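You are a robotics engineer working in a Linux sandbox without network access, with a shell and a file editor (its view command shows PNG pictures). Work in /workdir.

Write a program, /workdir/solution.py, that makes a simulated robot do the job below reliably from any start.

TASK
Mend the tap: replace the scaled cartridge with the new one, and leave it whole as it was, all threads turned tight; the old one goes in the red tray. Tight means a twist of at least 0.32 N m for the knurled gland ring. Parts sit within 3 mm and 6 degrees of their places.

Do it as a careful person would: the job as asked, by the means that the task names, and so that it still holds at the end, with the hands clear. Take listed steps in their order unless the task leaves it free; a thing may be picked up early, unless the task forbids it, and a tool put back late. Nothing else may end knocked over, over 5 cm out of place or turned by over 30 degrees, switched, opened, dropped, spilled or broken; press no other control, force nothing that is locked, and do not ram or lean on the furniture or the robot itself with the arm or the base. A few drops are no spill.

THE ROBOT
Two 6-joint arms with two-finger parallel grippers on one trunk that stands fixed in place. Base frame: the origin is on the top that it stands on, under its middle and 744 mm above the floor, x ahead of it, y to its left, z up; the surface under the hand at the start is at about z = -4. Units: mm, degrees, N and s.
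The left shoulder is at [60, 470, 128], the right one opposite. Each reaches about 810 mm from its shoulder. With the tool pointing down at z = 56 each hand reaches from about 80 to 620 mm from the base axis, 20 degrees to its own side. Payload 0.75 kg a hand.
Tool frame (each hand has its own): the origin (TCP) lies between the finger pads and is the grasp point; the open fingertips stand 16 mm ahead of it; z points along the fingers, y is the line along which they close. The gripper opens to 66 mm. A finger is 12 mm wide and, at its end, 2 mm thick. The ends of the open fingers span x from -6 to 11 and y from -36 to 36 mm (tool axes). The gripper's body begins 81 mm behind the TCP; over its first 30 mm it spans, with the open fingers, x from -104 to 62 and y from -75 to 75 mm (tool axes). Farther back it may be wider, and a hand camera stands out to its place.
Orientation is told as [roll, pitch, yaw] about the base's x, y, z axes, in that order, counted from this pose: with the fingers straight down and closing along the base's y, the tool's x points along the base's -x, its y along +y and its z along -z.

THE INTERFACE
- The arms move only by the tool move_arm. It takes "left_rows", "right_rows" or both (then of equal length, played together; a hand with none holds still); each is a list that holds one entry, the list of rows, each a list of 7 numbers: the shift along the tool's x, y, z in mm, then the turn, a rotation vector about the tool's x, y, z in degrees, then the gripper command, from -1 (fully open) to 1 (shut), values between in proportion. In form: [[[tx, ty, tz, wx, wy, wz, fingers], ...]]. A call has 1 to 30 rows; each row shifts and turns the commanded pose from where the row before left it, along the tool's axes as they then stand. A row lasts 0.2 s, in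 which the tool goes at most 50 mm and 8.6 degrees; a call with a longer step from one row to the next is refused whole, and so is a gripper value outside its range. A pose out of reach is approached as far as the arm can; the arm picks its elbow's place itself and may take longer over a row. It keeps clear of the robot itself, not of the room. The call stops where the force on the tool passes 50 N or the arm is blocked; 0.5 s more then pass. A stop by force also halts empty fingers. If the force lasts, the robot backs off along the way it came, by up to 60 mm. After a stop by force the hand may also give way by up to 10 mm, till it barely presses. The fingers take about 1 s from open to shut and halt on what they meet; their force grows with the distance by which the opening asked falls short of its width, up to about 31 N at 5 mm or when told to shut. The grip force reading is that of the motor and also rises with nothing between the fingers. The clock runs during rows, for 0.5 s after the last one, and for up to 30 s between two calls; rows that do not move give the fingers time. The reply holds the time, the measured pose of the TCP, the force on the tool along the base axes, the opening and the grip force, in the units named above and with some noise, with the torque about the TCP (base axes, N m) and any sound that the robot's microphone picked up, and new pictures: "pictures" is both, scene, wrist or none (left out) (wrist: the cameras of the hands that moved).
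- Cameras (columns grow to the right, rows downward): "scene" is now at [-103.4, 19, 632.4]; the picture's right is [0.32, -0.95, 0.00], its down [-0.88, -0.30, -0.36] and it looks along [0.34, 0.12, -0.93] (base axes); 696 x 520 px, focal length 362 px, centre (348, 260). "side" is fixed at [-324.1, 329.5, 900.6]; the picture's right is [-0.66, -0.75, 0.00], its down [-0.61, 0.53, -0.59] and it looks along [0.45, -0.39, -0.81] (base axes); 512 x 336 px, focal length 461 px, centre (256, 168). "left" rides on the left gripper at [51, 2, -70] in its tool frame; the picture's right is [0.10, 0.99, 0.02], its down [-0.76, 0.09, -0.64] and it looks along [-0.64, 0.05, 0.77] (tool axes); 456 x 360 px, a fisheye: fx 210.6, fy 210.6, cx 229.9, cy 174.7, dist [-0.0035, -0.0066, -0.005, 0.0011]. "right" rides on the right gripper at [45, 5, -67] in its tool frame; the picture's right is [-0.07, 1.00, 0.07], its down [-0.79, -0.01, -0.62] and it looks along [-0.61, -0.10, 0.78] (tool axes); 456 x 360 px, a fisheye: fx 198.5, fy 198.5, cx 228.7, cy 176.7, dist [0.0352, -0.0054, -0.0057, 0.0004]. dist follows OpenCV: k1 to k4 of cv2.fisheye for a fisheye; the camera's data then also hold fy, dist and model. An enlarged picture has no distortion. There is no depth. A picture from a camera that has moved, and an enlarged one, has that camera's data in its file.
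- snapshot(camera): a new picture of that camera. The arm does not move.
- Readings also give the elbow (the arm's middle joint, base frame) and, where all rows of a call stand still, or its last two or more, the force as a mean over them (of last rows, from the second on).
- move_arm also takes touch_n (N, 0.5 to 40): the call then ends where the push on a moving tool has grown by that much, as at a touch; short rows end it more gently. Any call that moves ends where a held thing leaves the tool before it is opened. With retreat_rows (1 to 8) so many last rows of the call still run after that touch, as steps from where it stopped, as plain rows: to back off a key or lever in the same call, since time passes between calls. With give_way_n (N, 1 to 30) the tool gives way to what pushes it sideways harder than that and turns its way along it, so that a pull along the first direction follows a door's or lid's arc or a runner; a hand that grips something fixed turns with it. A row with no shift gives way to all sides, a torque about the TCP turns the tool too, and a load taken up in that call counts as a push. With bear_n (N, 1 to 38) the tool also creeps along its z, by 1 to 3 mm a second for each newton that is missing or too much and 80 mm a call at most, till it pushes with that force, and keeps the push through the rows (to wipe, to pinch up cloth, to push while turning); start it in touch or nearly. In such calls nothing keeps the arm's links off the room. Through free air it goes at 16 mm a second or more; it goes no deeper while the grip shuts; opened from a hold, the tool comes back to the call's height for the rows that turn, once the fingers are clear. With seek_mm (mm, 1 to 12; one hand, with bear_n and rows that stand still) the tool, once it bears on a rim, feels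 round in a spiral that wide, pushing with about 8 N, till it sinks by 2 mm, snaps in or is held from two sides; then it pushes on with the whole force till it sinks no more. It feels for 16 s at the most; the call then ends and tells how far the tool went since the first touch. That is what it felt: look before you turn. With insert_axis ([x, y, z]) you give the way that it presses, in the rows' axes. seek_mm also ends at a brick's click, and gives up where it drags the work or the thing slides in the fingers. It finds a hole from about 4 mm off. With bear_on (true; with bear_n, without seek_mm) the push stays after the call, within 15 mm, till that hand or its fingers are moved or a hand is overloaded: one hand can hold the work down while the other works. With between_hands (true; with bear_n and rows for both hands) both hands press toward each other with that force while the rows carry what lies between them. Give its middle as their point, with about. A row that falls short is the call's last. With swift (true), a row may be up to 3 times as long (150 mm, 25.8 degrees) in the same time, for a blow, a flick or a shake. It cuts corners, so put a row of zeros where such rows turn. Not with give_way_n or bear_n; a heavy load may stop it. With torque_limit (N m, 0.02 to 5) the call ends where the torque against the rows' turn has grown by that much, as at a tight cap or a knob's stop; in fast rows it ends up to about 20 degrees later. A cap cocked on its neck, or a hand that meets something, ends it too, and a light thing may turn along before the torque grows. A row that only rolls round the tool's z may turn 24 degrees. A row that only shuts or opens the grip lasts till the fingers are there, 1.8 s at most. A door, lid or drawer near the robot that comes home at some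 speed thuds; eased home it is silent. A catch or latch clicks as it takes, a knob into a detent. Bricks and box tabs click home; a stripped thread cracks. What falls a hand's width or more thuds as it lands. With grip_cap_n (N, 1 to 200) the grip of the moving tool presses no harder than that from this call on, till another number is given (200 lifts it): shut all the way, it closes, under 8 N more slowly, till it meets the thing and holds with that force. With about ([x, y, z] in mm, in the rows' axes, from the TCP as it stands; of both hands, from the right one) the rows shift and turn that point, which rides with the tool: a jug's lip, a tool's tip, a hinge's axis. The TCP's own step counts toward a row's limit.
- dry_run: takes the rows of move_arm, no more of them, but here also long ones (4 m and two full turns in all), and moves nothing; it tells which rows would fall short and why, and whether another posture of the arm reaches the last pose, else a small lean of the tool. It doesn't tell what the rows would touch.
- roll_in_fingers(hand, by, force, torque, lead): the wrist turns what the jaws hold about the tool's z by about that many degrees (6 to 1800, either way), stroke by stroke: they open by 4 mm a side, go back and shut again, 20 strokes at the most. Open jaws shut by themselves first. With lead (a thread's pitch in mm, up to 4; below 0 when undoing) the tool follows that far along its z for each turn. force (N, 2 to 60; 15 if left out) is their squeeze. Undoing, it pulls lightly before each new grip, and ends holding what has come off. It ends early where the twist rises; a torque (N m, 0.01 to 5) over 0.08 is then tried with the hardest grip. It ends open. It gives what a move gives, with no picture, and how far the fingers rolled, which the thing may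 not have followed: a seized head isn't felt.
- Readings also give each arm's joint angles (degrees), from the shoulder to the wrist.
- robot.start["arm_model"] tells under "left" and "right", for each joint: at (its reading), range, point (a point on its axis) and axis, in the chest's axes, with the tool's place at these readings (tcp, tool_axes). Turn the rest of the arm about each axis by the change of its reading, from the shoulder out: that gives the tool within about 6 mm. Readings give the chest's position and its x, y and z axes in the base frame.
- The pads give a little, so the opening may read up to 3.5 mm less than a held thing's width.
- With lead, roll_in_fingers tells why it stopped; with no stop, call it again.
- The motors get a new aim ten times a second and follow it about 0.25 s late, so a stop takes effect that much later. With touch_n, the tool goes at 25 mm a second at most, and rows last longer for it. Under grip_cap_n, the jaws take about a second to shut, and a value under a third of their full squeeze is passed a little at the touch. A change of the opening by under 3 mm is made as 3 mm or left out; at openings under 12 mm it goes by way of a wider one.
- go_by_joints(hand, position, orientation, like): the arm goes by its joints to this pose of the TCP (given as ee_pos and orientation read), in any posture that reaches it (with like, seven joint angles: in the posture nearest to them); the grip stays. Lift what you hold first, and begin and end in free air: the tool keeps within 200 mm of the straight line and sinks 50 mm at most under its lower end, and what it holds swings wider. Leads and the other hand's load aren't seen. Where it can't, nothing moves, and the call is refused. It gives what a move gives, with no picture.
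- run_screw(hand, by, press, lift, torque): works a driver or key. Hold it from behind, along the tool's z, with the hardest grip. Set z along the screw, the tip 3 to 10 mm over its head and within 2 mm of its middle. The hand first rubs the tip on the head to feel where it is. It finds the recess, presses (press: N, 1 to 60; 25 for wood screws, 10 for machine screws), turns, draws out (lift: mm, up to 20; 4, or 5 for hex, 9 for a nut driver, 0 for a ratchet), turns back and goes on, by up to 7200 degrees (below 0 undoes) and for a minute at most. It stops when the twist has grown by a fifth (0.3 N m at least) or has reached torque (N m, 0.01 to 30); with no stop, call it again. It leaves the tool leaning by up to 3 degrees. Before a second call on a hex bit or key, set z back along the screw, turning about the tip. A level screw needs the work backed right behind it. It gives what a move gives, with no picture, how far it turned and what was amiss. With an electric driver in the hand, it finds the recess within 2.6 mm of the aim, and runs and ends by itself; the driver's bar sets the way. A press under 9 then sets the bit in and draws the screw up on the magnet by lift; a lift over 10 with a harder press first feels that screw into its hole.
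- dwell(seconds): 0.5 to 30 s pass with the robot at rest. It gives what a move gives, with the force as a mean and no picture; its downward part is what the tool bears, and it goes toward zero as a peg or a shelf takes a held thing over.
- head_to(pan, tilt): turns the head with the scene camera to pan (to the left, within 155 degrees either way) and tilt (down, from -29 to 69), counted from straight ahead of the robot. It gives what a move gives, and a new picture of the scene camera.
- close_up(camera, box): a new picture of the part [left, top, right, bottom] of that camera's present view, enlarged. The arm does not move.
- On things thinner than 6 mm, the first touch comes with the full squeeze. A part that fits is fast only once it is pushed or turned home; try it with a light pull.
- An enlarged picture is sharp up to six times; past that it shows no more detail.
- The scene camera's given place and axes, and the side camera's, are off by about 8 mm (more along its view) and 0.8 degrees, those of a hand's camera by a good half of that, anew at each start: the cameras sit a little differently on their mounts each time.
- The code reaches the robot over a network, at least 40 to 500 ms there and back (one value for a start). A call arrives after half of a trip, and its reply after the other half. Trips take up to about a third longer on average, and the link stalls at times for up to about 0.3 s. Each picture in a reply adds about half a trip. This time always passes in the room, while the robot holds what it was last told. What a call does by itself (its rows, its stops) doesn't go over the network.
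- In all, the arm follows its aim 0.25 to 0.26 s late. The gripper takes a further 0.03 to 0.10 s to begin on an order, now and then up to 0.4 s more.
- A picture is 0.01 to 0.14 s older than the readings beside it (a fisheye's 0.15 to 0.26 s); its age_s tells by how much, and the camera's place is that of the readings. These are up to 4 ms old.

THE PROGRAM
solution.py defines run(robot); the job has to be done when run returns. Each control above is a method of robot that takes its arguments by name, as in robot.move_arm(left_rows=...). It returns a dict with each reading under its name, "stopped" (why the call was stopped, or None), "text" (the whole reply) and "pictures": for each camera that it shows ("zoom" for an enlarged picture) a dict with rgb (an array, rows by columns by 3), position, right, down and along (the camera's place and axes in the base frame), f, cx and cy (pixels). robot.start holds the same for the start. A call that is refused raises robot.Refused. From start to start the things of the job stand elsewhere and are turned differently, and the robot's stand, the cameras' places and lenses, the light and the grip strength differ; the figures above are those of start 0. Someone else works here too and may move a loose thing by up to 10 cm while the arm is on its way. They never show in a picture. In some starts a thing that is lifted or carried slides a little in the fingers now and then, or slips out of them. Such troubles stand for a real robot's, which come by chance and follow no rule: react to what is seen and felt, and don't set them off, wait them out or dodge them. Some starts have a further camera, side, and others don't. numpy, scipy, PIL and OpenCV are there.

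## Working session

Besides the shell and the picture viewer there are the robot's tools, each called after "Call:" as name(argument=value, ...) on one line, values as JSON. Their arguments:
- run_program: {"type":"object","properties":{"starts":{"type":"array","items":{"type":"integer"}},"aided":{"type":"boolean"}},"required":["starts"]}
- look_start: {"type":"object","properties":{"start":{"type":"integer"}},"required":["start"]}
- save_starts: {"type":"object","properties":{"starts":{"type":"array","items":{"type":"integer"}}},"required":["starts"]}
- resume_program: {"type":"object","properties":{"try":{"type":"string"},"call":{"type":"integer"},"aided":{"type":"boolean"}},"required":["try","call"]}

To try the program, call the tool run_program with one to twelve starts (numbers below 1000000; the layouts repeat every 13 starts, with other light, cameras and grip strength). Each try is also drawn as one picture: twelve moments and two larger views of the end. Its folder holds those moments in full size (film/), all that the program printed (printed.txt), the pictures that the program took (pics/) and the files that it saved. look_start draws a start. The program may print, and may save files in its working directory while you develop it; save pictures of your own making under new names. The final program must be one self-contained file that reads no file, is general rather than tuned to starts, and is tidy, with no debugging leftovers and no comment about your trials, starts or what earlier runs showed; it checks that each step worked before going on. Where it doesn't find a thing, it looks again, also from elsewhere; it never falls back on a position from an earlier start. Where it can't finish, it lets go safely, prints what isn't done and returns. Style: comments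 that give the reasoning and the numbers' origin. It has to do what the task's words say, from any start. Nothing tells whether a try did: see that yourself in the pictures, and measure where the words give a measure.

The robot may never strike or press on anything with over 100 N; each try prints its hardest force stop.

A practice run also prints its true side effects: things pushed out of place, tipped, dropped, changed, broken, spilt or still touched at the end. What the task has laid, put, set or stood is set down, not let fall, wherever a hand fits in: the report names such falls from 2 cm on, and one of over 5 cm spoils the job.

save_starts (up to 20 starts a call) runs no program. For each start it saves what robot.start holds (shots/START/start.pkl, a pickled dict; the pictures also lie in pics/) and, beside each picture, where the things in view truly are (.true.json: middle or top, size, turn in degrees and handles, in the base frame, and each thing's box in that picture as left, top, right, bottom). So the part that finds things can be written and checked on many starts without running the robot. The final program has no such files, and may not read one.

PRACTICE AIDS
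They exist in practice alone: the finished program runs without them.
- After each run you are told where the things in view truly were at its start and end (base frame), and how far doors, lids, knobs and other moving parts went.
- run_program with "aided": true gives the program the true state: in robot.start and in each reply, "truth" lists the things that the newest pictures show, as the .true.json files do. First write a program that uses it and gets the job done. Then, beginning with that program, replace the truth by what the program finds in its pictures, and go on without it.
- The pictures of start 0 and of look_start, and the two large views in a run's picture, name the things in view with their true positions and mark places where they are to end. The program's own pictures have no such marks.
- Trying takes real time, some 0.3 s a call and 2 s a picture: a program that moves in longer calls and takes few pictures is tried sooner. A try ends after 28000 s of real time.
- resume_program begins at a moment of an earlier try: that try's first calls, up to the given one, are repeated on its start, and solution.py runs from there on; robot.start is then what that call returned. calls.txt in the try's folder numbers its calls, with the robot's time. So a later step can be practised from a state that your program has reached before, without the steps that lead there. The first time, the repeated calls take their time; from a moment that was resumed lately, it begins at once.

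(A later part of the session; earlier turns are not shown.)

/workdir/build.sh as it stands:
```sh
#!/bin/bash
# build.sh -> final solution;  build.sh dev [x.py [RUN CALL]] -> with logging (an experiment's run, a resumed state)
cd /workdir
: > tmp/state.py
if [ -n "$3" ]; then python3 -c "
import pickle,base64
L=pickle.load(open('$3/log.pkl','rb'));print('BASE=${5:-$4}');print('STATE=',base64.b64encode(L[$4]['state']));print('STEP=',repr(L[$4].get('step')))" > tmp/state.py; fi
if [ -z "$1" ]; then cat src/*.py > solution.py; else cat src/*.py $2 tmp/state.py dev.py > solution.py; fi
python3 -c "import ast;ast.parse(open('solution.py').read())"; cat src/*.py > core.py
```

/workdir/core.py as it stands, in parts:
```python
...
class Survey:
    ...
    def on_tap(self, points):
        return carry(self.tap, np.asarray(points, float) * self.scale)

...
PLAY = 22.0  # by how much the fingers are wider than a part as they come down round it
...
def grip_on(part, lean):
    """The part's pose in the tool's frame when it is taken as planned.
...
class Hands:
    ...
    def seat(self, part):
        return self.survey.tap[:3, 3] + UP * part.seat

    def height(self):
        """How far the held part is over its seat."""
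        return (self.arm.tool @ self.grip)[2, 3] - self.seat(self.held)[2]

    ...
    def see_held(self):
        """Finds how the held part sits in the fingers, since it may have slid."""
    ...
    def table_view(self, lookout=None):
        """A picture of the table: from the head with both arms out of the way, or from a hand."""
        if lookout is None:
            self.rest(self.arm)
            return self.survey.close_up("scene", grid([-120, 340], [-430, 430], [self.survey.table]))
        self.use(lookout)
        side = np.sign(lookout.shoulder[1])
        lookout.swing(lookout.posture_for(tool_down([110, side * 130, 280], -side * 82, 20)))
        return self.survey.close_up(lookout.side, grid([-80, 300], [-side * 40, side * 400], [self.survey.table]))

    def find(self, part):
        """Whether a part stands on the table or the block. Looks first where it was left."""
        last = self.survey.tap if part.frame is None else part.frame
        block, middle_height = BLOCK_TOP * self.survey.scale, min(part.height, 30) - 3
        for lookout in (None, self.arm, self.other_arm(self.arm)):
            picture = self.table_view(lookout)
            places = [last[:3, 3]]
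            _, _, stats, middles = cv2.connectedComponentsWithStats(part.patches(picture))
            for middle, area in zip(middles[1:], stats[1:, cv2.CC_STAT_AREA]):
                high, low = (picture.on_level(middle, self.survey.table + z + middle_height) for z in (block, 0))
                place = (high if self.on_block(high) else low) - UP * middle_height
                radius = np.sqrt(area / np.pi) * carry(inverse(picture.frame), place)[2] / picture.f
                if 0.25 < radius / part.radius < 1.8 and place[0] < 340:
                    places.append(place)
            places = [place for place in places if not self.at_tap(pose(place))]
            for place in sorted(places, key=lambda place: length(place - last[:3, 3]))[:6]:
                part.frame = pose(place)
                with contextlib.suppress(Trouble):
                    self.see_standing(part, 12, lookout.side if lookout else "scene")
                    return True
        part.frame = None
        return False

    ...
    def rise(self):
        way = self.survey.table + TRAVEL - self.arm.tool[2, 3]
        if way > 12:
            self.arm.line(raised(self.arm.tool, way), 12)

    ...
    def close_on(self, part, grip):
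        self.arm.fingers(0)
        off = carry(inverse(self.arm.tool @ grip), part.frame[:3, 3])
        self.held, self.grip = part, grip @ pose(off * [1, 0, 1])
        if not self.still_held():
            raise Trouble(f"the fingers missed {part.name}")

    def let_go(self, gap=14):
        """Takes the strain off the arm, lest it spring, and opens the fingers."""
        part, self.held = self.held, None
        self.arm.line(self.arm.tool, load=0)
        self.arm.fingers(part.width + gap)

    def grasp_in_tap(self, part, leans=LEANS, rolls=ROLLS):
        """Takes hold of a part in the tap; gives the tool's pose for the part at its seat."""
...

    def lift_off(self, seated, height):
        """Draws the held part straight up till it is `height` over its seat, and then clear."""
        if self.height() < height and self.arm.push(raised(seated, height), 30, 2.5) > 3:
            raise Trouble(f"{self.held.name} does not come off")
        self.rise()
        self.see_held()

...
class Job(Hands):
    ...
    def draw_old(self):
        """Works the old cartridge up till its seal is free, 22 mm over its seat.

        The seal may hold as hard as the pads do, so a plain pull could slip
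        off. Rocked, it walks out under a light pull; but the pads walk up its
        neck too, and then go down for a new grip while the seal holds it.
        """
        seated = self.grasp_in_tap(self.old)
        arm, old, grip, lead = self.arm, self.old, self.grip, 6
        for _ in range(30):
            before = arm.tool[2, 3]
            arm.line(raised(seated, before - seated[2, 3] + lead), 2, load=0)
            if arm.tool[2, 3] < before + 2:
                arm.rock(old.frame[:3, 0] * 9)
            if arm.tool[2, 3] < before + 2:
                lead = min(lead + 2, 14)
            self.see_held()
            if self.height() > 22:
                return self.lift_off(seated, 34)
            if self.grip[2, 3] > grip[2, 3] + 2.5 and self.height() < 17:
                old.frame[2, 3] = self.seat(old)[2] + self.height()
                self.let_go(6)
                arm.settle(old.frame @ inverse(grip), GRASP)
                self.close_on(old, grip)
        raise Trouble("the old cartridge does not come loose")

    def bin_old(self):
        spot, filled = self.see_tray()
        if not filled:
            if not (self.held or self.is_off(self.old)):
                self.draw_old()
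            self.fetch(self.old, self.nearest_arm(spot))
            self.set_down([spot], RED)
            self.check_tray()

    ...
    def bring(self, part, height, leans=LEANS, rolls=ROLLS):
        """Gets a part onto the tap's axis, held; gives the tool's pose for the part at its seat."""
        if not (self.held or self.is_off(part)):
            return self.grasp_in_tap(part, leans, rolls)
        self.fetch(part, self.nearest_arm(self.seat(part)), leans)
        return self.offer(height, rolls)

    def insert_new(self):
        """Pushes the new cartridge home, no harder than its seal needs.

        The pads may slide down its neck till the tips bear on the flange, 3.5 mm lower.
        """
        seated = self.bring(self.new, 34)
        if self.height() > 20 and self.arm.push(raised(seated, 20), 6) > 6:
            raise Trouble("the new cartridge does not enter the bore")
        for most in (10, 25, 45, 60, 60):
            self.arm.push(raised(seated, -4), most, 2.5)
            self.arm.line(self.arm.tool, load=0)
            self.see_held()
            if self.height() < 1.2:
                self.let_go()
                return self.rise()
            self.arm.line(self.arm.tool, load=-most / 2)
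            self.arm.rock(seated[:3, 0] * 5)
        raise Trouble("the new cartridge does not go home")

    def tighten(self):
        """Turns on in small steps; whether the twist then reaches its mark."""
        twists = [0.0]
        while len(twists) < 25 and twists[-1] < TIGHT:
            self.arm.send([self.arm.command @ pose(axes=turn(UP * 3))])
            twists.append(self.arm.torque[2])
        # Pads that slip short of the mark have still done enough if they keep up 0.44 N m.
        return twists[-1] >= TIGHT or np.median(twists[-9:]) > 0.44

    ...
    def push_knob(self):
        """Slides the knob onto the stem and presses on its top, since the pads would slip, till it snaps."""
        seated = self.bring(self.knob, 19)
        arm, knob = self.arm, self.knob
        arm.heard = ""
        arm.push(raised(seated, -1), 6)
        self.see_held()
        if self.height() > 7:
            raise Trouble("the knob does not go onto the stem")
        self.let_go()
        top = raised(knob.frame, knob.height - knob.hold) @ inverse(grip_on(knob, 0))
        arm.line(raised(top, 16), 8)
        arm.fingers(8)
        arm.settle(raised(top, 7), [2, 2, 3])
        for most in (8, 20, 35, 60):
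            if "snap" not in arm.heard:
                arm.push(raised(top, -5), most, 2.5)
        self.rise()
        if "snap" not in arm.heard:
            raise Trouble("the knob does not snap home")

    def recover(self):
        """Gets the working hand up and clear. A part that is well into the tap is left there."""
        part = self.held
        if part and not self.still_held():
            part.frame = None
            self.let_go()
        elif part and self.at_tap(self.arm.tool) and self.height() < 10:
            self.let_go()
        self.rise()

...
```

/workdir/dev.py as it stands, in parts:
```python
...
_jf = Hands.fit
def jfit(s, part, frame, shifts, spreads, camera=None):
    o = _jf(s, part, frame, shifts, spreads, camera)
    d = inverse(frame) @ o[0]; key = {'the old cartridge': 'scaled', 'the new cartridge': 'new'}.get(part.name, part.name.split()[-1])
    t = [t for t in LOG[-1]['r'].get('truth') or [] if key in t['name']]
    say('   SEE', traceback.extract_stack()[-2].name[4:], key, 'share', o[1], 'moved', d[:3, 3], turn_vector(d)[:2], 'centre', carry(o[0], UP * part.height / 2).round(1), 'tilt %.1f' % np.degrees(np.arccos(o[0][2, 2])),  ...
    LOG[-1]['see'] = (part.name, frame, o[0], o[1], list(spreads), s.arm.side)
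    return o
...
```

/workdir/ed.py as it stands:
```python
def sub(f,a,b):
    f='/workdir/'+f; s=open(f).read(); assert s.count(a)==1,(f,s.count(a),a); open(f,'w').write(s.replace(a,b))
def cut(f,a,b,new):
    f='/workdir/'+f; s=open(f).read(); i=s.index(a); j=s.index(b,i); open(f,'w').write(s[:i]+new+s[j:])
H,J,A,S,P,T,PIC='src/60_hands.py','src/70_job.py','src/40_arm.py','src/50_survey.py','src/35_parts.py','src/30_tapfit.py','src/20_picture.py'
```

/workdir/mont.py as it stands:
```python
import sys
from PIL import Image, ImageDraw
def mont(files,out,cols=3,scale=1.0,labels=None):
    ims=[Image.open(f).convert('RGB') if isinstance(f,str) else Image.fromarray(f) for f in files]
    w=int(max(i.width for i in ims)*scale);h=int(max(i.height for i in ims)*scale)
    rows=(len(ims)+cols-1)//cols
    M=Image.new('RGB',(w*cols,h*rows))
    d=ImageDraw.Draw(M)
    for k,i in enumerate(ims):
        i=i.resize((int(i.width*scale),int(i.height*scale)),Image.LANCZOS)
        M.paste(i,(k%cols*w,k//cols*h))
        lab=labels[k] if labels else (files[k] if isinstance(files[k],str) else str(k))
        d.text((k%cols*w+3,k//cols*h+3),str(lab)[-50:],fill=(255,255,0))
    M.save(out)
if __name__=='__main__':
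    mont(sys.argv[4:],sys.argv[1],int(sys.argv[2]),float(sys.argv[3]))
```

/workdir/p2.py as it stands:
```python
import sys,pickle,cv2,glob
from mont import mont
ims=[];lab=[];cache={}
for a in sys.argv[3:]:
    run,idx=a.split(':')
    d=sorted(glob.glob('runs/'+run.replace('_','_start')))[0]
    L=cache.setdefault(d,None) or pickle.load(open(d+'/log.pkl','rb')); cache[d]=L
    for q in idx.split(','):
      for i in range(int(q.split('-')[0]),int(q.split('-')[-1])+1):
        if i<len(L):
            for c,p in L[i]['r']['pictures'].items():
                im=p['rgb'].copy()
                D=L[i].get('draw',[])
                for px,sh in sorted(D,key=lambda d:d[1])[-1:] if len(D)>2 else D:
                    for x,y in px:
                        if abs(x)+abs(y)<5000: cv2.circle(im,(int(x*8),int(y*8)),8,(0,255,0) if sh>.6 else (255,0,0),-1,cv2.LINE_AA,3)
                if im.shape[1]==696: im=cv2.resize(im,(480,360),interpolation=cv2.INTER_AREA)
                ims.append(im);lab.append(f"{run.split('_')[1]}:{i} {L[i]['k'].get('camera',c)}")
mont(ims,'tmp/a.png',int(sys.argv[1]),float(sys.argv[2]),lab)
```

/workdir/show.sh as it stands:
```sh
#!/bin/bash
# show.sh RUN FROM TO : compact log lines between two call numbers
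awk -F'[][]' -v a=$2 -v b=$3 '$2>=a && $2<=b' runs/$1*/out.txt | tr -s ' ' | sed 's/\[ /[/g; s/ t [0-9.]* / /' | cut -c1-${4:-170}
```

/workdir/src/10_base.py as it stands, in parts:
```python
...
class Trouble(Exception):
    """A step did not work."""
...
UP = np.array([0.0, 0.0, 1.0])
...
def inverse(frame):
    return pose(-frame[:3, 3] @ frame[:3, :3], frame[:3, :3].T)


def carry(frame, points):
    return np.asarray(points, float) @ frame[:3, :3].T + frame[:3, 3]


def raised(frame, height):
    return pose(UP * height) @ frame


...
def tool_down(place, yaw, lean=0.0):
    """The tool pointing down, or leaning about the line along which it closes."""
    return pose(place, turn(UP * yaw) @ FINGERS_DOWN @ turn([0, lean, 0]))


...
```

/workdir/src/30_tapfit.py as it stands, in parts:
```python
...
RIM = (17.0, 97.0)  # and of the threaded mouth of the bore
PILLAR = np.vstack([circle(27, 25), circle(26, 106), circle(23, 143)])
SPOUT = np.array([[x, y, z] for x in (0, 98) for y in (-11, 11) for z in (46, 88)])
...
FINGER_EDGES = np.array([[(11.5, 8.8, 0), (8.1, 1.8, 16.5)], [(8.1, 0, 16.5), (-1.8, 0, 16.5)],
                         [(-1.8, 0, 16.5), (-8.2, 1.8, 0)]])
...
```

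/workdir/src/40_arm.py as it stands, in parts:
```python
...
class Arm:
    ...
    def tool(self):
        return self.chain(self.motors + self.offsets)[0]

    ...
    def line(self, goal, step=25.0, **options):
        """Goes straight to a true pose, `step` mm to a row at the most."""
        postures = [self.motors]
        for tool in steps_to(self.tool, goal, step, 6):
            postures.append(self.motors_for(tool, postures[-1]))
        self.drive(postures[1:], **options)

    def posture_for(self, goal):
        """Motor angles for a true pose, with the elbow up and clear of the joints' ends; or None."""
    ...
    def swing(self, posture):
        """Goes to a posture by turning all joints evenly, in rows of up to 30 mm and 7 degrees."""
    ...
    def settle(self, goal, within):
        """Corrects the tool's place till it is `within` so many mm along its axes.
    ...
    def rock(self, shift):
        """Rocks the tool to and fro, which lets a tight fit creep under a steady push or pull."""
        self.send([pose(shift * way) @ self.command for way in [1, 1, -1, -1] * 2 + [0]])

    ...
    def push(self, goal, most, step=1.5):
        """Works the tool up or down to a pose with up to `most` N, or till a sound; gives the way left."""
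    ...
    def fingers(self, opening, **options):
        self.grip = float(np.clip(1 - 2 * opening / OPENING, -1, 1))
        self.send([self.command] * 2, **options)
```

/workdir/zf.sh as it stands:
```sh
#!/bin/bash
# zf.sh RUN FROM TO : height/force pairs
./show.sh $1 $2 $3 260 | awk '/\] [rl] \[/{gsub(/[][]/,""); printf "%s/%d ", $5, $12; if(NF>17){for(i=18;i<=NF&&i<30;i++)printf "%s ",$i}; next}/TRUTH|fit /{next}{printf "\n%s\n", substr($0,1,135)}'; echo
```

```bash
cd /workdir && python3 - <<'E'
from ed import *
sub(H,'''        lookout.swing(lookout.posture_for(tool_down([110, side * 130, 280], -side * 82, 20)))
''','''        lookout.swing(lookout.posture_for(tool_down([110, side * 180, 260], -side * 80, 10)))
''')
sub(H,"and place[0] < 340:","and place[0] < 340 and abs(place[1]) < 420:")
sub(H,'''    def lift_off(self''','''    def press_flange(self, part, seated, most):
        """Eases the grip on a cartridge and sets the fingertips on its flange; gives its height over its seat."""
        self.let_go(3)
        tips = carry(seated, FINGER_EDGES[1])[:, 2].min() - 1  # they touch 1 mm ahead of their outline
        return self.arm.push(raised(seated, self.survey.on_tap(UP * FLANGE)[2] - tips), most, 2.5)

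    def lift_off(self''')
sub(T,'''PILLAR = ''','''FLANGE = 100.0  # the height of a seated cartridge's flange
PILLAR = ''')
cut(J,'''        seated = self.grasp_in_tap(self.old)''','''    def bin_old''','''        seated = self.grasp_in_tap(self.old)
        arm, old = self.arm, self.old
        gripped_at, lead, rocked = self.height(), 6, False
        for _ in range(40):
            before = self.height()
            if before > 26:
                return self.lift_off(raised(seated, arm.tool[2, 3] - seated[2, 3] - before), 38)
            if rocked and gripped_at + 7 < before < 18:
                gripped_at = self.press_flange(seated, 3)
                old.frame[2, 3] = self.seat(old)[2] + gripped_at
                arm.line(arm.tool, load=0)
                self.close_on(old, self.grip)
                continue
            arm.line(raised(seated, arm.tool[2, 3] - seated[2, 3] + lead), 2, load=0)
            if self.height() < before + 2:
                arm.rock(old.frame[:3, 0] * 9)
                rocked = True
            if self.height() < before + 2:
                lead = min(lead + 2, 14)
        raise Trouble("the old cartridge does not come loose")

''')
sub(H,"def press_flange(self, part, seated, most)","def press_flange(self, seated, most)")
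cut(J,'''        """Pushes the new cartridge home''','''    def tighten''','''        """Pushes the new cartridge home, no harder than its seal needs.

        The pads may slide down its neck, so the fingertips feel for the last of the way.
        """
        seated = self.bring(self.new, 34)
        if self.height() > 20 and self.arm.push(raised(seated, 20), 6) > 6:
            raise Trouble("the new cartridge does not enter the bore")
        if self.height() > 2:
            self.arm.push(raised(seated, 2), 60, 2.5)
        if self.press_flange(seated, 60) > 1.5:
            raise Trouble("the new cartridge does not go home")
        self.arm.line(self.arm.tool, load=0)
        self.arm.fingers(self.new.width + PLAY)
        self.rise()

''')
cut(J,'''        seated = self.bring(self.knob, 19)''','''    def recover''','''        seated = self.bring(self.knob, 19)
        arm, knob = self.arm, self.knob
        arm.push(raised(seated, -1), 6)
        self.see_held()
        if self.height() > 7:
            raise Trouble("the knob does not go onto the stem")
        self.let_go()
        top = raised(knob.frame, knob.height - knob.hold) @ inverse(grip_on(knob, 0))
        arm.line(raised(top, 16), 8)
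        if "snap" not in arm.last_sound:
            arm.fingers(8)
            arm.settle(raised(top, 7), [2, 2, 3])
            arm.push(raised(top, -5), 60, 2.5)
        self.rise()
        if "snap" not in arm.last_sound:
            raise Trouble("the knob does not snap home")

''')
sub('dev.py','''def jfit(s, part, frame, shifts, spreads, camera=None):
    o = _jf(s, part, frame, shifts, spreads, camera)
''','''def jfit(s, part, frames, shifts, spreads, camera=None):
    o = _jf(s, part, frames, shifts, spreads, camera); frame = frames[0]
''')
E
./build.sh dev; grep -n "between(" src/*.py
```

```text
(no output)
```

Call:
run_program(starts=[105,109,110,113,115,112,117,118,119,120,121,124], aided=true)

```text
start 105: the program ran to its end; ended at 757 s after 551 calls; force stops 0; side effects: none; picture: runs/032_start105/film.png
truly, at the start (base frame, mm): new cartridge middle [67.0, -342.0, 23.0], turned -125.0 degrees; knurled gland ring middle [107.0, -121.0, 89.0], turned -99.0 degrees; blue tap knob middle [107.0, -121.0, 121.0], turned -99.0 degrees; scaled cartridge middle [107.0, -121.0, 92.0], turned -99.0 degrees; red tray top [142.0, 188.0, -4.0], turned -80.0 degrees; leaflet middle [336.0, -167.0, 132.0], turned -92.0 degrees
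truly, at the end (base frame, mm): new cartridge middle [107.0, -121.0, 92.0], turned -128.0 degrees; knurled gland ring middle [107.0, -121.0, 89.0], turned 80.0 degrees; blue tap knob middle [107.0, -121.0, 121.0], turned -98.0 degrees; scaled cartridge middle [138.0, 190.0, 27.0], turned -99.0 degrees; red tray top [142.0, 188.0, -4.0], turned -80.0 degrees; leaflet middle [336.0, -167.0, 132.0], turned -92.0 degrees; red tray middle [142.0, 188.0, 7.0], turned -80.0 degrees
37 pull_knob Trouble: the knob does not come off
366 insert_new Trouble: the new cartridge does not go home
The tap is mended.

start 109: the program ran to its end; ended at 710 s after 506 calls; force stops 0; side effects: none; picture: runs/032_start109/film.png
truly, at the start (base frame, mm): new cartridge middle [36.0, -243.0, 24.0], turned -102.0 degrees; knurled gland ring middle [121.0, -21.0, 90.0], turned -5.0 degrees; blue tap knob middle [121.0, -21.0, 122.0], turned -99.0 degrees; red tray top [176.0, 265.0, -4.0], turned -109.0 degrees; leaflet middle [328.0, -225.0, 120.0], turned -85.0 degrees; red tray middle [176.0, 265.0, 7.0], turned -109.0 degrees
truly, at the end (base frame, mm): new cartridge middle [122.0, -21.0, 93.0], turned -114.0 degrees; knurled gland ring middle [121.0, -21.0, 90.0], turned -77.0 degrees; blue tap knob middle [121.0, -21.0, 122.0], turned -100.0 degrees; scaled cartridge middle [175.0, 264.0, 28.0], turned -75.0 degrees; red tray top [177.0, 264.0, -4.0], turned -109.0 degrees; leaflet middle [328.0, -225.0, 120.0], turned -85.0 degrees; red tray middle [177.0, 264.0, 7.0], turned -109.0 degrees
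37 pull_knob Trouble: the knob does not come off
461 push_knob Trouble: the knob does not go onto the stem
The tap is mended.

start 110: the program ran to its end; ended at 828 s after 506 calls; force stops 0; side effects: none; picture: runs/032_start110/film.png
truly, at the start (base frame, mm): new cartridge middle [140.0, -357.0, 21.0], turned -61.0 degrees; knurled gland ring middle [116.0, -125.0, 87.0], turned -90.0 degrees; blue tap knob middle [116.0, -125.0, 118.0], turned -90.0 degrees; red tray top [92.0, 191.0, -5.0], turned -84.0 degrees; leaflet middle [369.0, -219.0, 133.0], turned -107.0 degrees
truly, at the end (base frame, mm): new cartridge middle [116.0, -125.0, 89.0], turned -37.0 degrees; knurled gland ring middle [116.0, -125.0, 87.0], turned 114.0 degrees; blue tap knob middle [116.0, -125.0, 118.0], turned -89.0 degrees; scaled cartridge middle [90.0, 188.0, 26.0], turned -96.0 degrees; red tray top [92.0, 191.0, -5.0], turned -84.0 degrees; leaflet middle [369.0, -219.0, 133.0], turned -107.0 degrees; red tray middle [92.0, 191.0, 6.0], turned -84.0 degrees
41 pull_knob Trouble: the knob does not come off
343 screw_ring Trouble: the gland ring is not where it was
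solution.py:1499: RuntimeWarning: invalid value encountered in arccos
  say('   SEE', traceback.extract_stack()[-2].name[4:], key, 'share', o[1], 'moved', d[:3, 3], turn_vector(d)[:2], 'centre', carry(o[0], UP * part.height / 2).round(1), 'tilt %.1f' % np.degrees(np.arccos(o[0][2, 2])), *[(t['centre'], t['tilt']) for t in t])
The tap is mended.

start 113: the program ran to its end; ended at 856 s after 476 calls; force stops 0; side effects: none; picture: runs/032_start113/film.png
truly, at the start (base frame, mm): new cartridge middle [63.0, -52.0, 26.0], turned -111.0 degrees; knurled gland ring middle [93.0, 119.0, 92.0], turned -154.0 degrees; blue tap knob middle [93.0, 119.0, 122.0], turned -105.0 degrees; red tray top [248.0, 371.0, -1.0], turned -137.0 degrees; red tray middle [248.0, 371.0, 11.0], turned -137.0 degrees
truly, at the end (base frame, mm): new cartridge middle [93.0, 119.0, 93.0], turned -140.0 degrees; knurled gland ring middle [93.0, 119.0, 90.0], turned -34.0 degrees; blue tap knob middle [93.0, 119.0, 122.0], turned -108.0 degrees; scaled cartridge middle [245.0, 370.0, 30.0], turned -44.0 degrees; red tray top [248.0, 370.0, -1.0], turned -137.0 degrees; red tray middle [248.0, 370.0, 11.0], turned -137.0 degrees; leaflet middle [319.0, -89.0, 122.0], turned -97.0 degrees
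40 pull_knob Trouble: the knob does not come off
The tap is mended.

start 115: the program ran to its end; ended at 67 s after 41 calls; force stops 0; side effects: none; picture: runs/032_start115/film.png
truly, at the start (base frame, mm): new cartridge middle [177.0, -262.0, 30.0], turned -100.0 degrees; knurled gland ring middle [139.0, -121.0, 100.0], turned -27.0 degrees; blue tap knob middle [139.0, -121.0, 131.0], turned -88.0 degrees; red tray top [58.0, 172.0, 2.0], turned -86.0 degrees; leaflet middle [359.0, -267.0, 131.0], turned -89.0 degrees
truly, at the end (base frame, mm): new cartridge middle [177.0, -262.0, 30.0], turned -100.0 degrees; knurled gland ring middle [139.0, -121.0, 100.0], turned -27.0 degrees; blue tap knob middle [139.0, -121.0, 131.0], turned -88.0 degrees; red tray top [58.0, 172.0, 2.0], turned -86.0 degrees; leaflet middle [359.0, -267.0, 131.0], turned -89.0 degrees; red tray middle [58.0, 172.0, 12.0], turned -86.0 degrees
14 look_round Trouble: the left hand's camera does not make out the tap and the fingers
27 look_round Trouble: the left hand's camera does not make out the tap and the fingers
40 look_round Trouble: the left hand's camera does not make out the tap and the fingers
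Not done: find the tap; take the knob off; take the gland ring off; put the old cartridge in the red tray; fit the new cartridge; screw the gland ring tight; press the knob on; leave the old cartridge in the red tray

start 112: the program ran to its end; ended at 687 s after 485 calls; force stops 0; side effects: none; picture: runs/032_start112/film.png
truly, at the start (base frame, mm): new cartridge middle [141.0, -292.0, 24.0], turned -99.0 degrees; knurled gland ring middle [119.0, -126.0, 89.0], turned 15.0 degrees; blue tap knob middle [119.0, -126.0, 119.0], turned -90.0 degrees; red tray top [80.0, 201.0, -3.0], turned -50.0 degrees; leaflet middle [379.0, -126.0, 123.0], turned -105.0 degrees
truly, at the end (base frame, mm): new cartridge middle [118.0, -126.0, 91.0], turned -89.0 degrees; knurled gland ring middle [119.0, -126.0, 88.0], turned 48.0 degrees; blue tap knob middle [119.0, -126.0, 119.0], turned -89.0 degrees; scaled cartridge middle [79.0, 203.0, 28.0], turned -64.0 degrees; red tray top [80.0, 201.0, -3.0], turned -50.0 degrees; leaflet middle [379.0, -126.0, 123.0], turned -105.0 degrees; red tray middle [80.0, 201.0, 9.0], turned -50.0 degrees
37 pull_knob Trouble: the knob does not come off
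The tap is mended.

start 117: the program ran to its end; ended at 762 s after 489 calls; force stops 0; side effects: none; picture: runs/032_start117/film.png
truly, at the start (base frame, mm): new cartridge middle [110.0, -191.0, 28.0], turned -107.0 degrees; knurled gland ring middle [111.0, -55.0, 96.0], turned -99.0 degrees; blue tap knob middle [111.0, -55.0, 129.0], turned -99.0 degrees; red tray top [151.0, 264.0, 0.0], turned -98.0 degrees; leaflet middle [316.0, -243.0, 121.0], turned -82.0 degrees; red tray middle [151.0, 264.0, 11.0], turned -98.0 degrees
truly, at the end (base frame, mm): new cartridge middle [111.0, -55.0, 99.0], turned -36.0 degrees; knurled gland ring middle [111.0, -55.0, 96.0], turned -16.0 degrees; blue tap knob middle [111.0, -55.0, 129.0], turned -101.0 degrees; scaled cartridge middle [148.0, 263.0, 32.0], turned 126.0 degrees; red tray top [151.0, 264.0, 0.0], turned -98.0 degrees; leaflet middle [316.0, -243.0, 121.0], turned -82.0 degrees; red tray middle [151.0, 264.0, 11.0], turned -98.0 degrees
40 pull_knob Trouble: the knob does not come off
The tap is mended.

start 118: the program ran to its end; ended at 791 s after 506 calls; force stops 0; side effects: none; picture: runs/032_start118/film.png
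truly, at the start (base frame, mm): new cartridge middle [67.0, -342.0, 23.0], turned -125.0 degrees; knurled gland ring middle [107.0, -121.0, 89.0], turned -99.0 degrees; blue tap knob middle [107.0, -121.0, 121.0], turned -99.0 degrees; red tray top [142.0, 188.0, -4.0], turned -80.0 degrees; leaflet middle [336.0, -167.0, 132.0], turned -92.0 degrees
truly, at the end (base frame, mm): new cartridge middle [106.0, -120.0, 92.0], turned -129.0 degrees; knurled gland ring middle [107.0, -121.0, 89.0], turned 83.0 degrees; blue tap knob middle [107.0, -121.0, 121.0], turned -98.0 degrees; scaled cartridge middle [139.0, 186.0, 27.0], turned -99.0 degrees; red tray top [143.0, 187.0, -4.0], turned -80.0 degrees; leaflet middle [336.0, -167.0, 132.0], turned -92.0 degrees; red tray middle [143.0, 187.0, 7.0], turned -80.0 degrees
40 pull_knob Trouble: the knob does not come off
The tap is mended.

start 119: the program ran to its end; ended at 862 s after 479 calls; force stops 0; side effects: none; picture: runs/032_start119/film.png
truly, at the start (base frame, mm): new cartridge middle [158.0, -313.0, 22.0], turned -94.0 degrees; knurled gland ring middle [137.0, -90.0, 88.0], turned 109.0 degrees; blue tap knob middle [137.0, -90.0, 119.0], turned -81.0 degrees; scaled cartridge middle [137.0, -90.0, 90.0], turned -81.0 degrees; red tray top [48.0, 228.0, -6.0], turned -111.0 degrees; leaflet middle [358.0, -244.0, 125.0], turned -69.0 degrees
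truly, at the end (base frame, mm): new cartridge middle [137.0, -90.0, 90.0], turned -71.0 degrees; knurled gland ring middle [137.0, -90.0, 87.0], turned 140.0 degrees; blue tap knob middle [137.0, -90.0, 119.0], turned -161.0 degrees; scaled cartridge middle [49.0, 225.0, 26.0], turned -102.0 degrees; red tray top [48.0, 228.0, -6.0], turned -111.0 degrees; leaflet middle [358.0, -244.0, 125.0], turned -69.0 degrees; red tray middle [48.0, 228.0, 5.0], turned -111.0 degrees
43 pull_knob Trouble: the knob does not come off
417 push_knob Trouble: the knob is not where it was
The tap is mended.

start 120: the program ran to its end; ended at 798 s after 469 calls; force stops 0; side effects: none; picture: runs/032_start120/film.png
truly, at the start (base frame, mm): new cartridge middle [49.0, -226.0, 31.0], turned -108.0 degrees; knurled gland ring middle [119.0, -40.0, 99.0], turned -63.0 degrees; blue tap knob middle [119.0, -40.0, 130.0], turned -97.0 degrees; red tray top [80.0, 187.0, 4.0], turned -81.0 degrees; leaflet middle [324.0, -73.0, 126.0], turned -104.0 degrees
truly, at the end (base frame, mm): new cartridge middle [119.0, -40.0, 101.0], turned -119.0 degrees; knurled gland ring middle [119.0, -40.0, 98.0], turned -76.0 degrees; blue tap knob middle [119.0, -40.0, 130.0], turned -132.0 degrees; scaled cartridge middle [77.0, 188.0, 35.0], turned 108.0 degrees; red tray top [80.0, 187.0, 4.0], turned -81.0 degrees; leaflet middle [324.0, -73.0, 126.0], turned -104.0 degrees; red tray middle [80.0, 187.0, 15.0], turned -81.0 degrees
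36 pull_knob Trouble: the knob does not come off
The tap is mended.

start 121: the program ran to its end; ended at 683 s after 464 calls; force stops 0; side effects: none; picture: runs/032_start121/film.png
truly, at the start (base frame, mm): new cartridge middle [5.0, -339.0, 23.0], turned -99.0 degrees; knurled gland ring middle [114.0, -108.0, 90.0], turned -91.0 degrees; blue tap knob middle [114.0, -108.0, 122.0], turned -91.0 degrees; scaled cartridge middle [114.0, -108.0, 93.0], turned -91.0 degrees; red tray top [110.0, 204.0, -5.0], turned -86.0 degrees; leaflet middle [342.0, -169.0, 121.0], turned -84.0 degrees
truly, at the end (base frame, mm): new cartridge middle [114.0, -109.0, 93.0], turned -131.0 degrees; knurled gland ring middle [114.0, -108.0, 90.0], turned -120.0 degrees; blue tap knob middle [114.0, -108.0, 122.0], turned -90.0 degrees; scaled cartridge middle [107.0, 205.0, 27.0], turned -92.0 degrees; red tray top [110.0, 204.0, -5.0], turned -86.0 degrees; leaflet middle [342.0, -169.0, 121.0], turned -84.0 degrees; red tray middle [110.0, 204.0, 6.0], turned -86.0 degrees
41 pull_knob Trouble: the knob does not come off
The tap is mended.

start 124: the program ran to its end; ended at 706 s after 506 calls; force stops 0; side effects: none; picture: runs/032_start124/film.png
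truly, at the start (base frame, mm): new cartridge middle [145.0, -345.0, 28.0], turned -105.0 degrees; knurled gland ring middle [130.0, -104.0, 96.0], turned -88.0 degrees; blue tap knob middle [130.0, -104.0, 129.0], turned -88.0 degrees; red tray top [188.0, 110.0, -1.0], turned -100.0 degrees; leaflet middle [363.0, -194.0, 123.0], turned -70.0 degrees
truly, at the end (base frame, mm): new cartridge middle [130.0, -105.0, 99.0], turned -82.0 degrees; knurled gland ring middle [130.0, -104.0, 96.0], turned -38.0 degrees; blue tap knob middle [130.0, -104.0, 129.0], turned -85.0 degrees; scaled cartridge middle [183.0, 110.0, 32.0], turned -84.0 degrees; red tray top [188.0, 110.0, -1.0], turned -100.0 degrees; leaflet middle [363.0, -194.0, 123.0], turned -70.0 degrees; red tray middle [188.0, 110.0, 10.0], turned -100.0 degrees
38 pull_knob Trouble: the knob does not come off
The tap is mended.
```

```bash
cd /workdir && ./show.sh 032_start115 0 14 200; echo; ./zf.sh 032_start105 315 385; ./zf.sh 032_start109 435 490; rm -f tmp/a.png; python3 p2.py 4 0.75 032_115:0-14
```

```text
[0] l [299.9 470.5 325.7] [-0.1 0.4 -0. ] F [0.3 -0.4 -0.5] Tz 0.0 w 66.0 0.1
[0] r [268.5 -321.5 350.6] [-0.3 0.3 -0. ] F [-0.4 -0.8 -0.3] Tz 0.04 w 66.0 0.1
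[0] ===== look_round
[1] l [275.1 391.8 334.1] [0.2 -1. -19.8] F [9.8 -1.9 6.8] Tz -0.04 w 66.0 0.2
[2] l [273.5 392.3 330.5] [0.2 -0.3 -19.8] F [9. -2.5 9. ] Tz -0.02 w 66.0 0.2
[3] r [274.7 -391.4 333.9] [0.4 -1. 19.9] F [10.2 4. 10.1] Tz -0.06 w 66.0 0.0
[4] r [274.3 -391.6 330.4] [0.3 -0.6 20.1] F [9.6 1.7 9.7] Tz 0.02 w 66.0 0.1
[6] fit sight_tap share 0.98 moved [-7.7 -7.1 -24.88] [-0.69 0.42 0.4 ]
[8] l [133.3 -67.6 219. ] [-0.1 -19.5 -82.2] F [-1.9 18.6 -6.2] Tz 0.01 w 66.0 0.1
[9] fit sight_fingers share 0.74 moved [-0.42 0.03 0.96] [-0.08 -0.08 0.19]
[10] fit sight_tap share 1.0 moved [-8.79 -4.92 15.48] [0.54 3.02 2.77]
[12] l [124.3 -20.7 201.4] [-0.3 0. -151.7] F [-2.1 21.5 -8.7] Tz 0.02 w 66.0 0.0
[13] fit sight_fingers share 0.76 moved [-0.08 -0.21 -1.08] [-1.02 0.05 1.67]
[14] fit sight_tap share 1.0 moved [1.79 -1.38 0.29] [0.31 -0.25 -0.16]
[14] TROUBLE the left hand's camera does not make out the tap and the fingers ['look_round']
[14] TRUTH blue:[139, -121, 131] y-88 t0 knurled:[139, -121, 100] y-27 t0 new:[177, -262, 30] y-100 t0
[14] ===== look_round


[315] SEE held new share 0.71 moved [-1.07 0.39 0.23] [0.18 1.08] centre [108.8 -123.3 155. ] tilt 1.7 ([107.0, -122.0, 153.0], 2)
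158./4 
[317] SEE held new share 0.68 moved [-0.16 0.01 -0.08] [0.03 0.15] centre [108.8 -121.9 136.2] tilt 0.5 ([107.0, -121.0, 134.0], 1)
149.5/2 147.9/1 147./6 145.8/5 145.2/5 143.5/5 142.5/5 142.2/5 140.3/5 139.7/6 137.3/3 137.2/10 137.1/14 137.1/15 137./9 136.1/19 134.2/20 133.6/20 133.5/20 132.3/20 132.3/26 132.3/23 132.2/27 131.3/33 130.1/27 129.9/34 129.1/35 128./37 127./36 124.7/38 123.6/37 118.4/32 118.4/22 118.4/27 118.5/0 118.5/0 115.8/0 115.1/13 115.1/20 115.1/20 115.1/20 115./26 115./29 114.9/32 114.7/37 114.5/39 114.4/34 114.4/31 114.3/43 
[366] TROUBLE the new cartridge does not go home ['insert_new']
176.3/-9 
[367] ===== insert_new
176.6/0 178.4/5 
[372] SEE in_tap new share 0.26 moved [0.52 0.94 6.18] [-0.09 0.01] centre [109.6 -121.1 100.3] tilt 0.1 ([107.0, -120.0, 94.0], 4)
121.6/7 115./6 114.7/5 114.7/-2 114.7/-2 114.6/16 114.6/19 114.6/7 114.6/14 114.5/18 114.5/19 114.5/23 113.4/23 

[435] SEE standing knob share 0.87 moved [0.9 -2.25 0.21] [-0.16 -0.04] centre [147.4 -154. 7.1] tilt 0.2 ([150.0, -153.0, 5.0], 0)
95./3 44.1/5 
[438] SEE standing knob share 0.86 moved [-0.46 0.13 -0.96] [0.06 0.15] centre [147. -154.2 5.9] tilt 0.2 ([150.0, -153.0, 5.0], 0)
22.2/5 15.6/6 15.6/0 14.6/0 
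[443] SEE standing knob share 0.88 moved [0.33 0.1 -0.72] [0.01 0.01] centre [147.2 -153.9 6.2] tilt 0.0 ([150.0, -153.0, 5.0], 0)
14.5/2 28.2/-10 
[446] SEE held knob share 0.87 moved [0.29 -0.04 -1.1 ] [-0.15 0.06] centre [147. -151.4 19.5] tilt 0.3 ([150.0, -151.0, 18.0], 0)
180.3/-8 181.4/-7 
[451] SEE held knob share 0.82 moved [-0.2 0.07 0.07] [0.1 0.27] centre [115.9 -24.3 172.8] tilt 0.4 ([121.0, -23.0, 172.0], 0)
156.4/7 
[453] SEE held knob share 0.86 moved [0.1 -0.04 -0.08] [-0.07 -0.1 ] centre [115.6 -23.3 147.6] tilt 0.4 ([120.0, -22.0, 147.0], 0)
149.1/6 149.1/-1 145.8/4 144.5/8 144.4/13 144.4/7 144.3/10 
[461] SEE held knob share 0.81 moved [-0.17 0.04 0.13] [0.11 0.38] centre [116.3 -22.5 135.7] tilt 0.3 ([121.0, -21.0, 135.0], 0)

[461] TROUBLE the knob does not go onto the stem ['push_knob']
177.6/-8 
[462] ===== push_knob
178.4/2 
[466] SEE held knob share 0.8 moved [0.04 0.01 -0.01] [0.01 -0.01] centre [115.9 -21.4 169.8] tilt 0.2 ([121.0, -20.0, 169.0], 0)
158.5/6 
[468] SEE held knob share 0.82 moved [-0.18 0.01 0.11] [0.05 0.16] centre [117.2 -22.5 150. ] tilt 0.4 ([122.0, -21.0, 149.0], 1)
149.3/7 152.6/-6 150.3/5 150.1/0 149.9/3 145.5/2 144.2/4 140.8/3 139.9/4 139.8/7 137.1/5 136.3/6 135.2/6 133.2/0 132.9/9 132.8/6 132.8/12 
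[486] SEE held knob share 0.85 moved [0.24 -0.04 -0.2 ] [-0.12 -0.13] centre [116.7 -22.2 124. ] tilt 0.3 ([122.0, -21.0, 123.0], 0)
132.9/0 132.9/-4 166.8/-8 167.1/-1 
```

View /workdir/tmp/a.png

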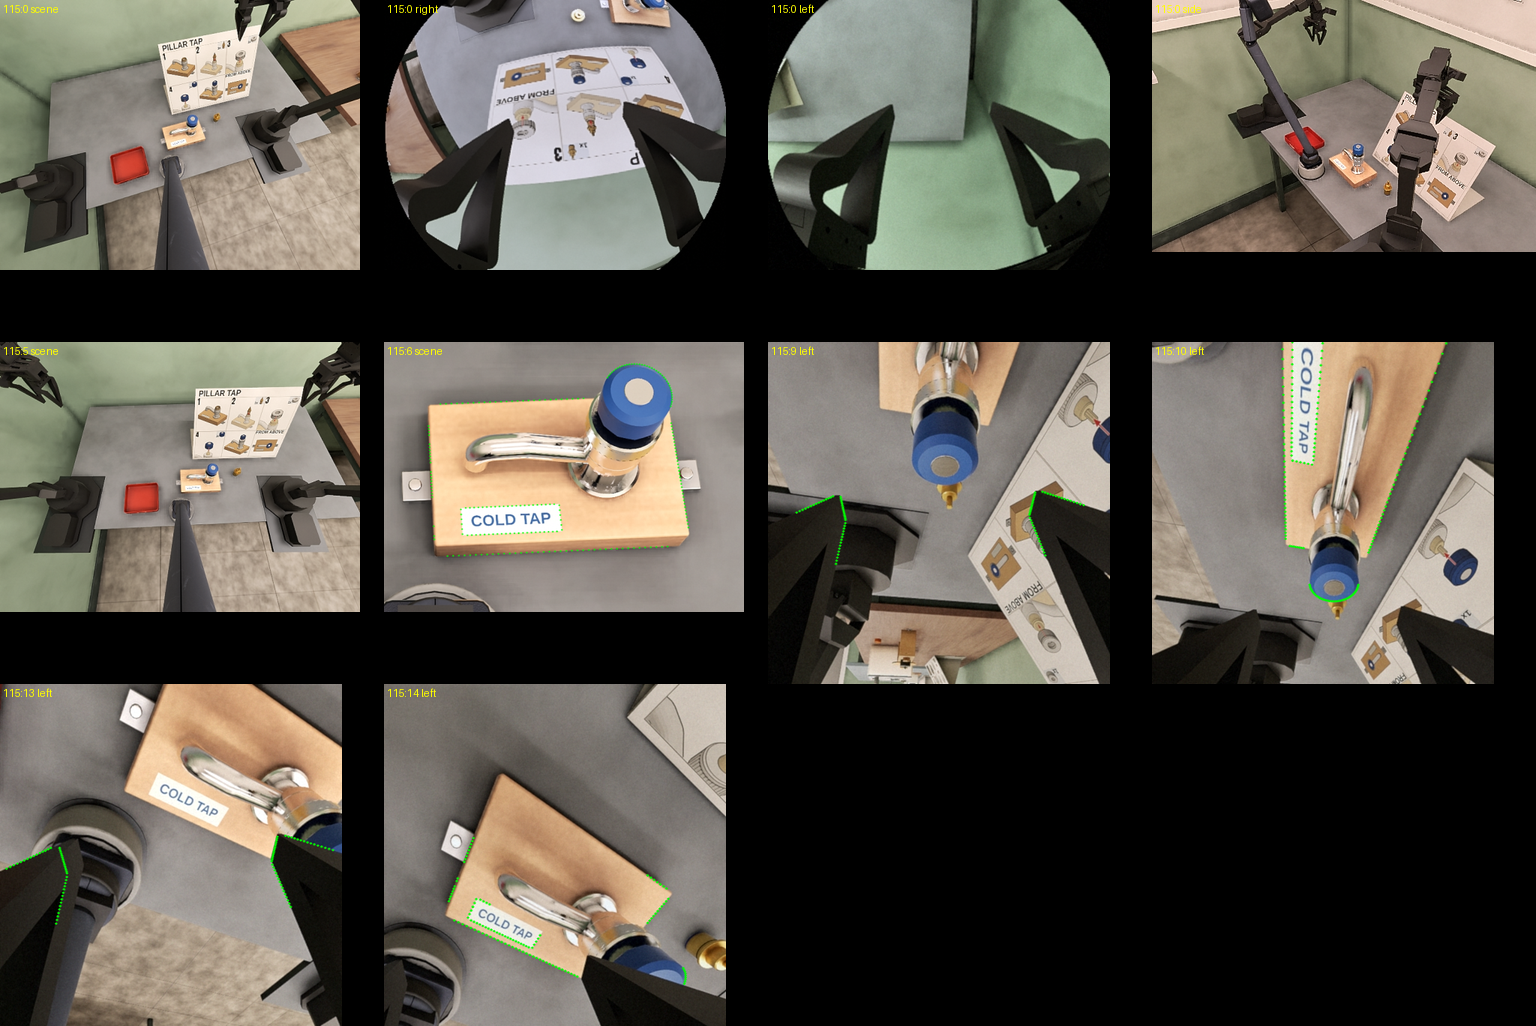

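```bash
cd /workdir && ./show.sh 032_start105 326 386 100 | awk 'NR%2==1'; grep survey runs/032_start105/out.txt | cut -c1-60
```

```text
[326] r [109.8 -116.7 140.3] [-0.1 10. 81.8] F [1.9 2.7 5.9] Tz 0.02 w 17.5 33.0
[328] r [110. -116.7 137.3] [-0.1 10.4 81.8] F [0.6 0.1 3.5] Tz 0.03 w 17.5 33.1
[330] r [110. -116.7 137.1] [-0.1 10.1 81.8] F [1.6 9.4 14.3] Tz 0.08 w 17.5 33.2
[332] r [110. -116.6 137. ] [-0. 10.1 81.8] F [0. 1.9 9.5] Tz 0.02 w 17.5 33.1
[334] r [110.1 -116.2 134.2] [-0.1 9.8 81.9] F [0.7 9.6 20.5] Tz 0.01 w 17.8 33.0
[336] r [109.8 -116.2 133.5] [-0.1 9.7 81.9] F [1.1 6.9 20. ] Tz 0.06 w 17.8 32.9
[338] r [110. -116.4 132.3] [-0.1 9.7 81.9] F [0.3 6.7 26.9] Tz 0.03 w 17.8 32.8
[340] r [110. -116.4 132.2] [-0.1 9.7 81.9] F [0.2 3.4 27.3] Tz 0.02 w 17.8 32.6
[342] r [110.1 -115.8 130.1] [-0.2 9.4 81.9] F [-0.9 -2.5 27.1] Tz -0.01 w 17.8 33.0
[344] r [110.2 -115.6 129.1] [-0.4 9.3 81.9] F [0. 1.8 35.5] Tz 0.0 w 17.8 32.8
[346] r [110.3 -115.2 127. ] [-0.4 9.1 82. ] F [-0.8 -0.1 36.8] Tz 0.02 w 17.8 32.9
[348] r [110.3 -115.1 123.6] [-0.4 9.2 82. ] F [-1.8 0.6 37.7] Tz 0.0 w 17.8 32.8
[350] r [110.4 -115.3 118.4] [-0.4 9.4 82.2] F [-3.1 -11.4 22. ] Tz 0.11 w 17.8 32.7
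[352] r [110.4 -115.4 118.5] [-0.3 9.4 82.2] F [0.6 -0.6 0.8] Tz 0.03 w 17.8 33.2
[354] r [108.8 -117.6 115.8] [0. 10.6 81.9] F [-1.6 -4.6 0.8] Tz 0.04 w 21.8 0.0
[356] r [108.7 -117.2 115.1] [0.1 10.3 81.9] F [0. 9.6 20.2] Tz -0.05 w 21.8 0.0
[358] r [108.6 -117.2 115.1] [-0.1 10.1 81.9] F [-1.8 -0.4 20.1] Tz 0.0 w 21.8 0.1
[360] r [108.6 -117.1 115. ] [-0.1 10. 81.9] F [-3.1 1.2 29.3] Tz -0.01 w 21.8 0.1
[362] r [108.5 -116.9 114.7] [-0.2 9.9 81.9] F [-2.2 3.1 37. ] Tz 0.03 w 21.8 0.0
[364] r [108.4 -116.8 114.4] [-0.2 9.8 81.9] F [-2.1 0.6 34.5] Tz 0.01 w 21.8 0.0
[366] r [108.3 -116.8 114.3] [-0.2 9.8 81.9] F [-3.9 1.1 43.4] Tz 0.0 w 21.8 0.0
[366] TRUTH scaled:[138, 190, 27] y-99 t0 blue:[139, -255, 4] y-146 t0 knurled:[35, -242, 0] y156 t0
[367] ===== insert_new
[370] r [108.9 -120.1 178.4] [0.3 0.4 81.9] F [1.7 15.7 5.8] Tz -0.01 w 66.0 0.0
[372] SEE in_tap new share 0.26 moved [0.52 0.94 6.18] [-0.09 0.01] centre [109.6 -121.1 100.3] tilt
[374] r [108.4 -120.2 115. ] [-0.1 -0.1 82.1] F [0.5 2.9 6.9] Tz -0.02 w 66.0 0.0
[376] r [108.9 -120.3 114.7] [-0.1 0. 82. ] F [1.1 -0.9 -2.2] Tz 0.03 w 17.8 32.7
[378] r [109.4 -120.3 114.6] [-0. -0.1 81.9] F [2.7 8.1 16.6] Tz 0.06 w 21.9 0.3
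[380] r [109.4 -120.3 114.6] [-0.2 -0.4 81.9] F [-0.6 -7.3 7.7] Tz 0.0 w 21.9 0.8
[382] r [109.4 -120.3 114.5] [-0. -0.4 81.9] F [-1.2 3.2 18.3] Tz -0.02 w 21.9 0.4
[384] r [109.4 -120.4 114.5] [-0.2 -0.3 82. ] F [-1.2 0.1 23. ] Tz 0.0 w 21.9 0.1
[386] r [109.3 -121. 113.4] [-0.2 -0.1 82. ] F [-0.8 -1.9 24.3] Tz 0.03 w 21.9 0.2
[551] survey [ 109.04 -122.01   -5.1 ] 100.27 [ 9.07  3.75 -
```

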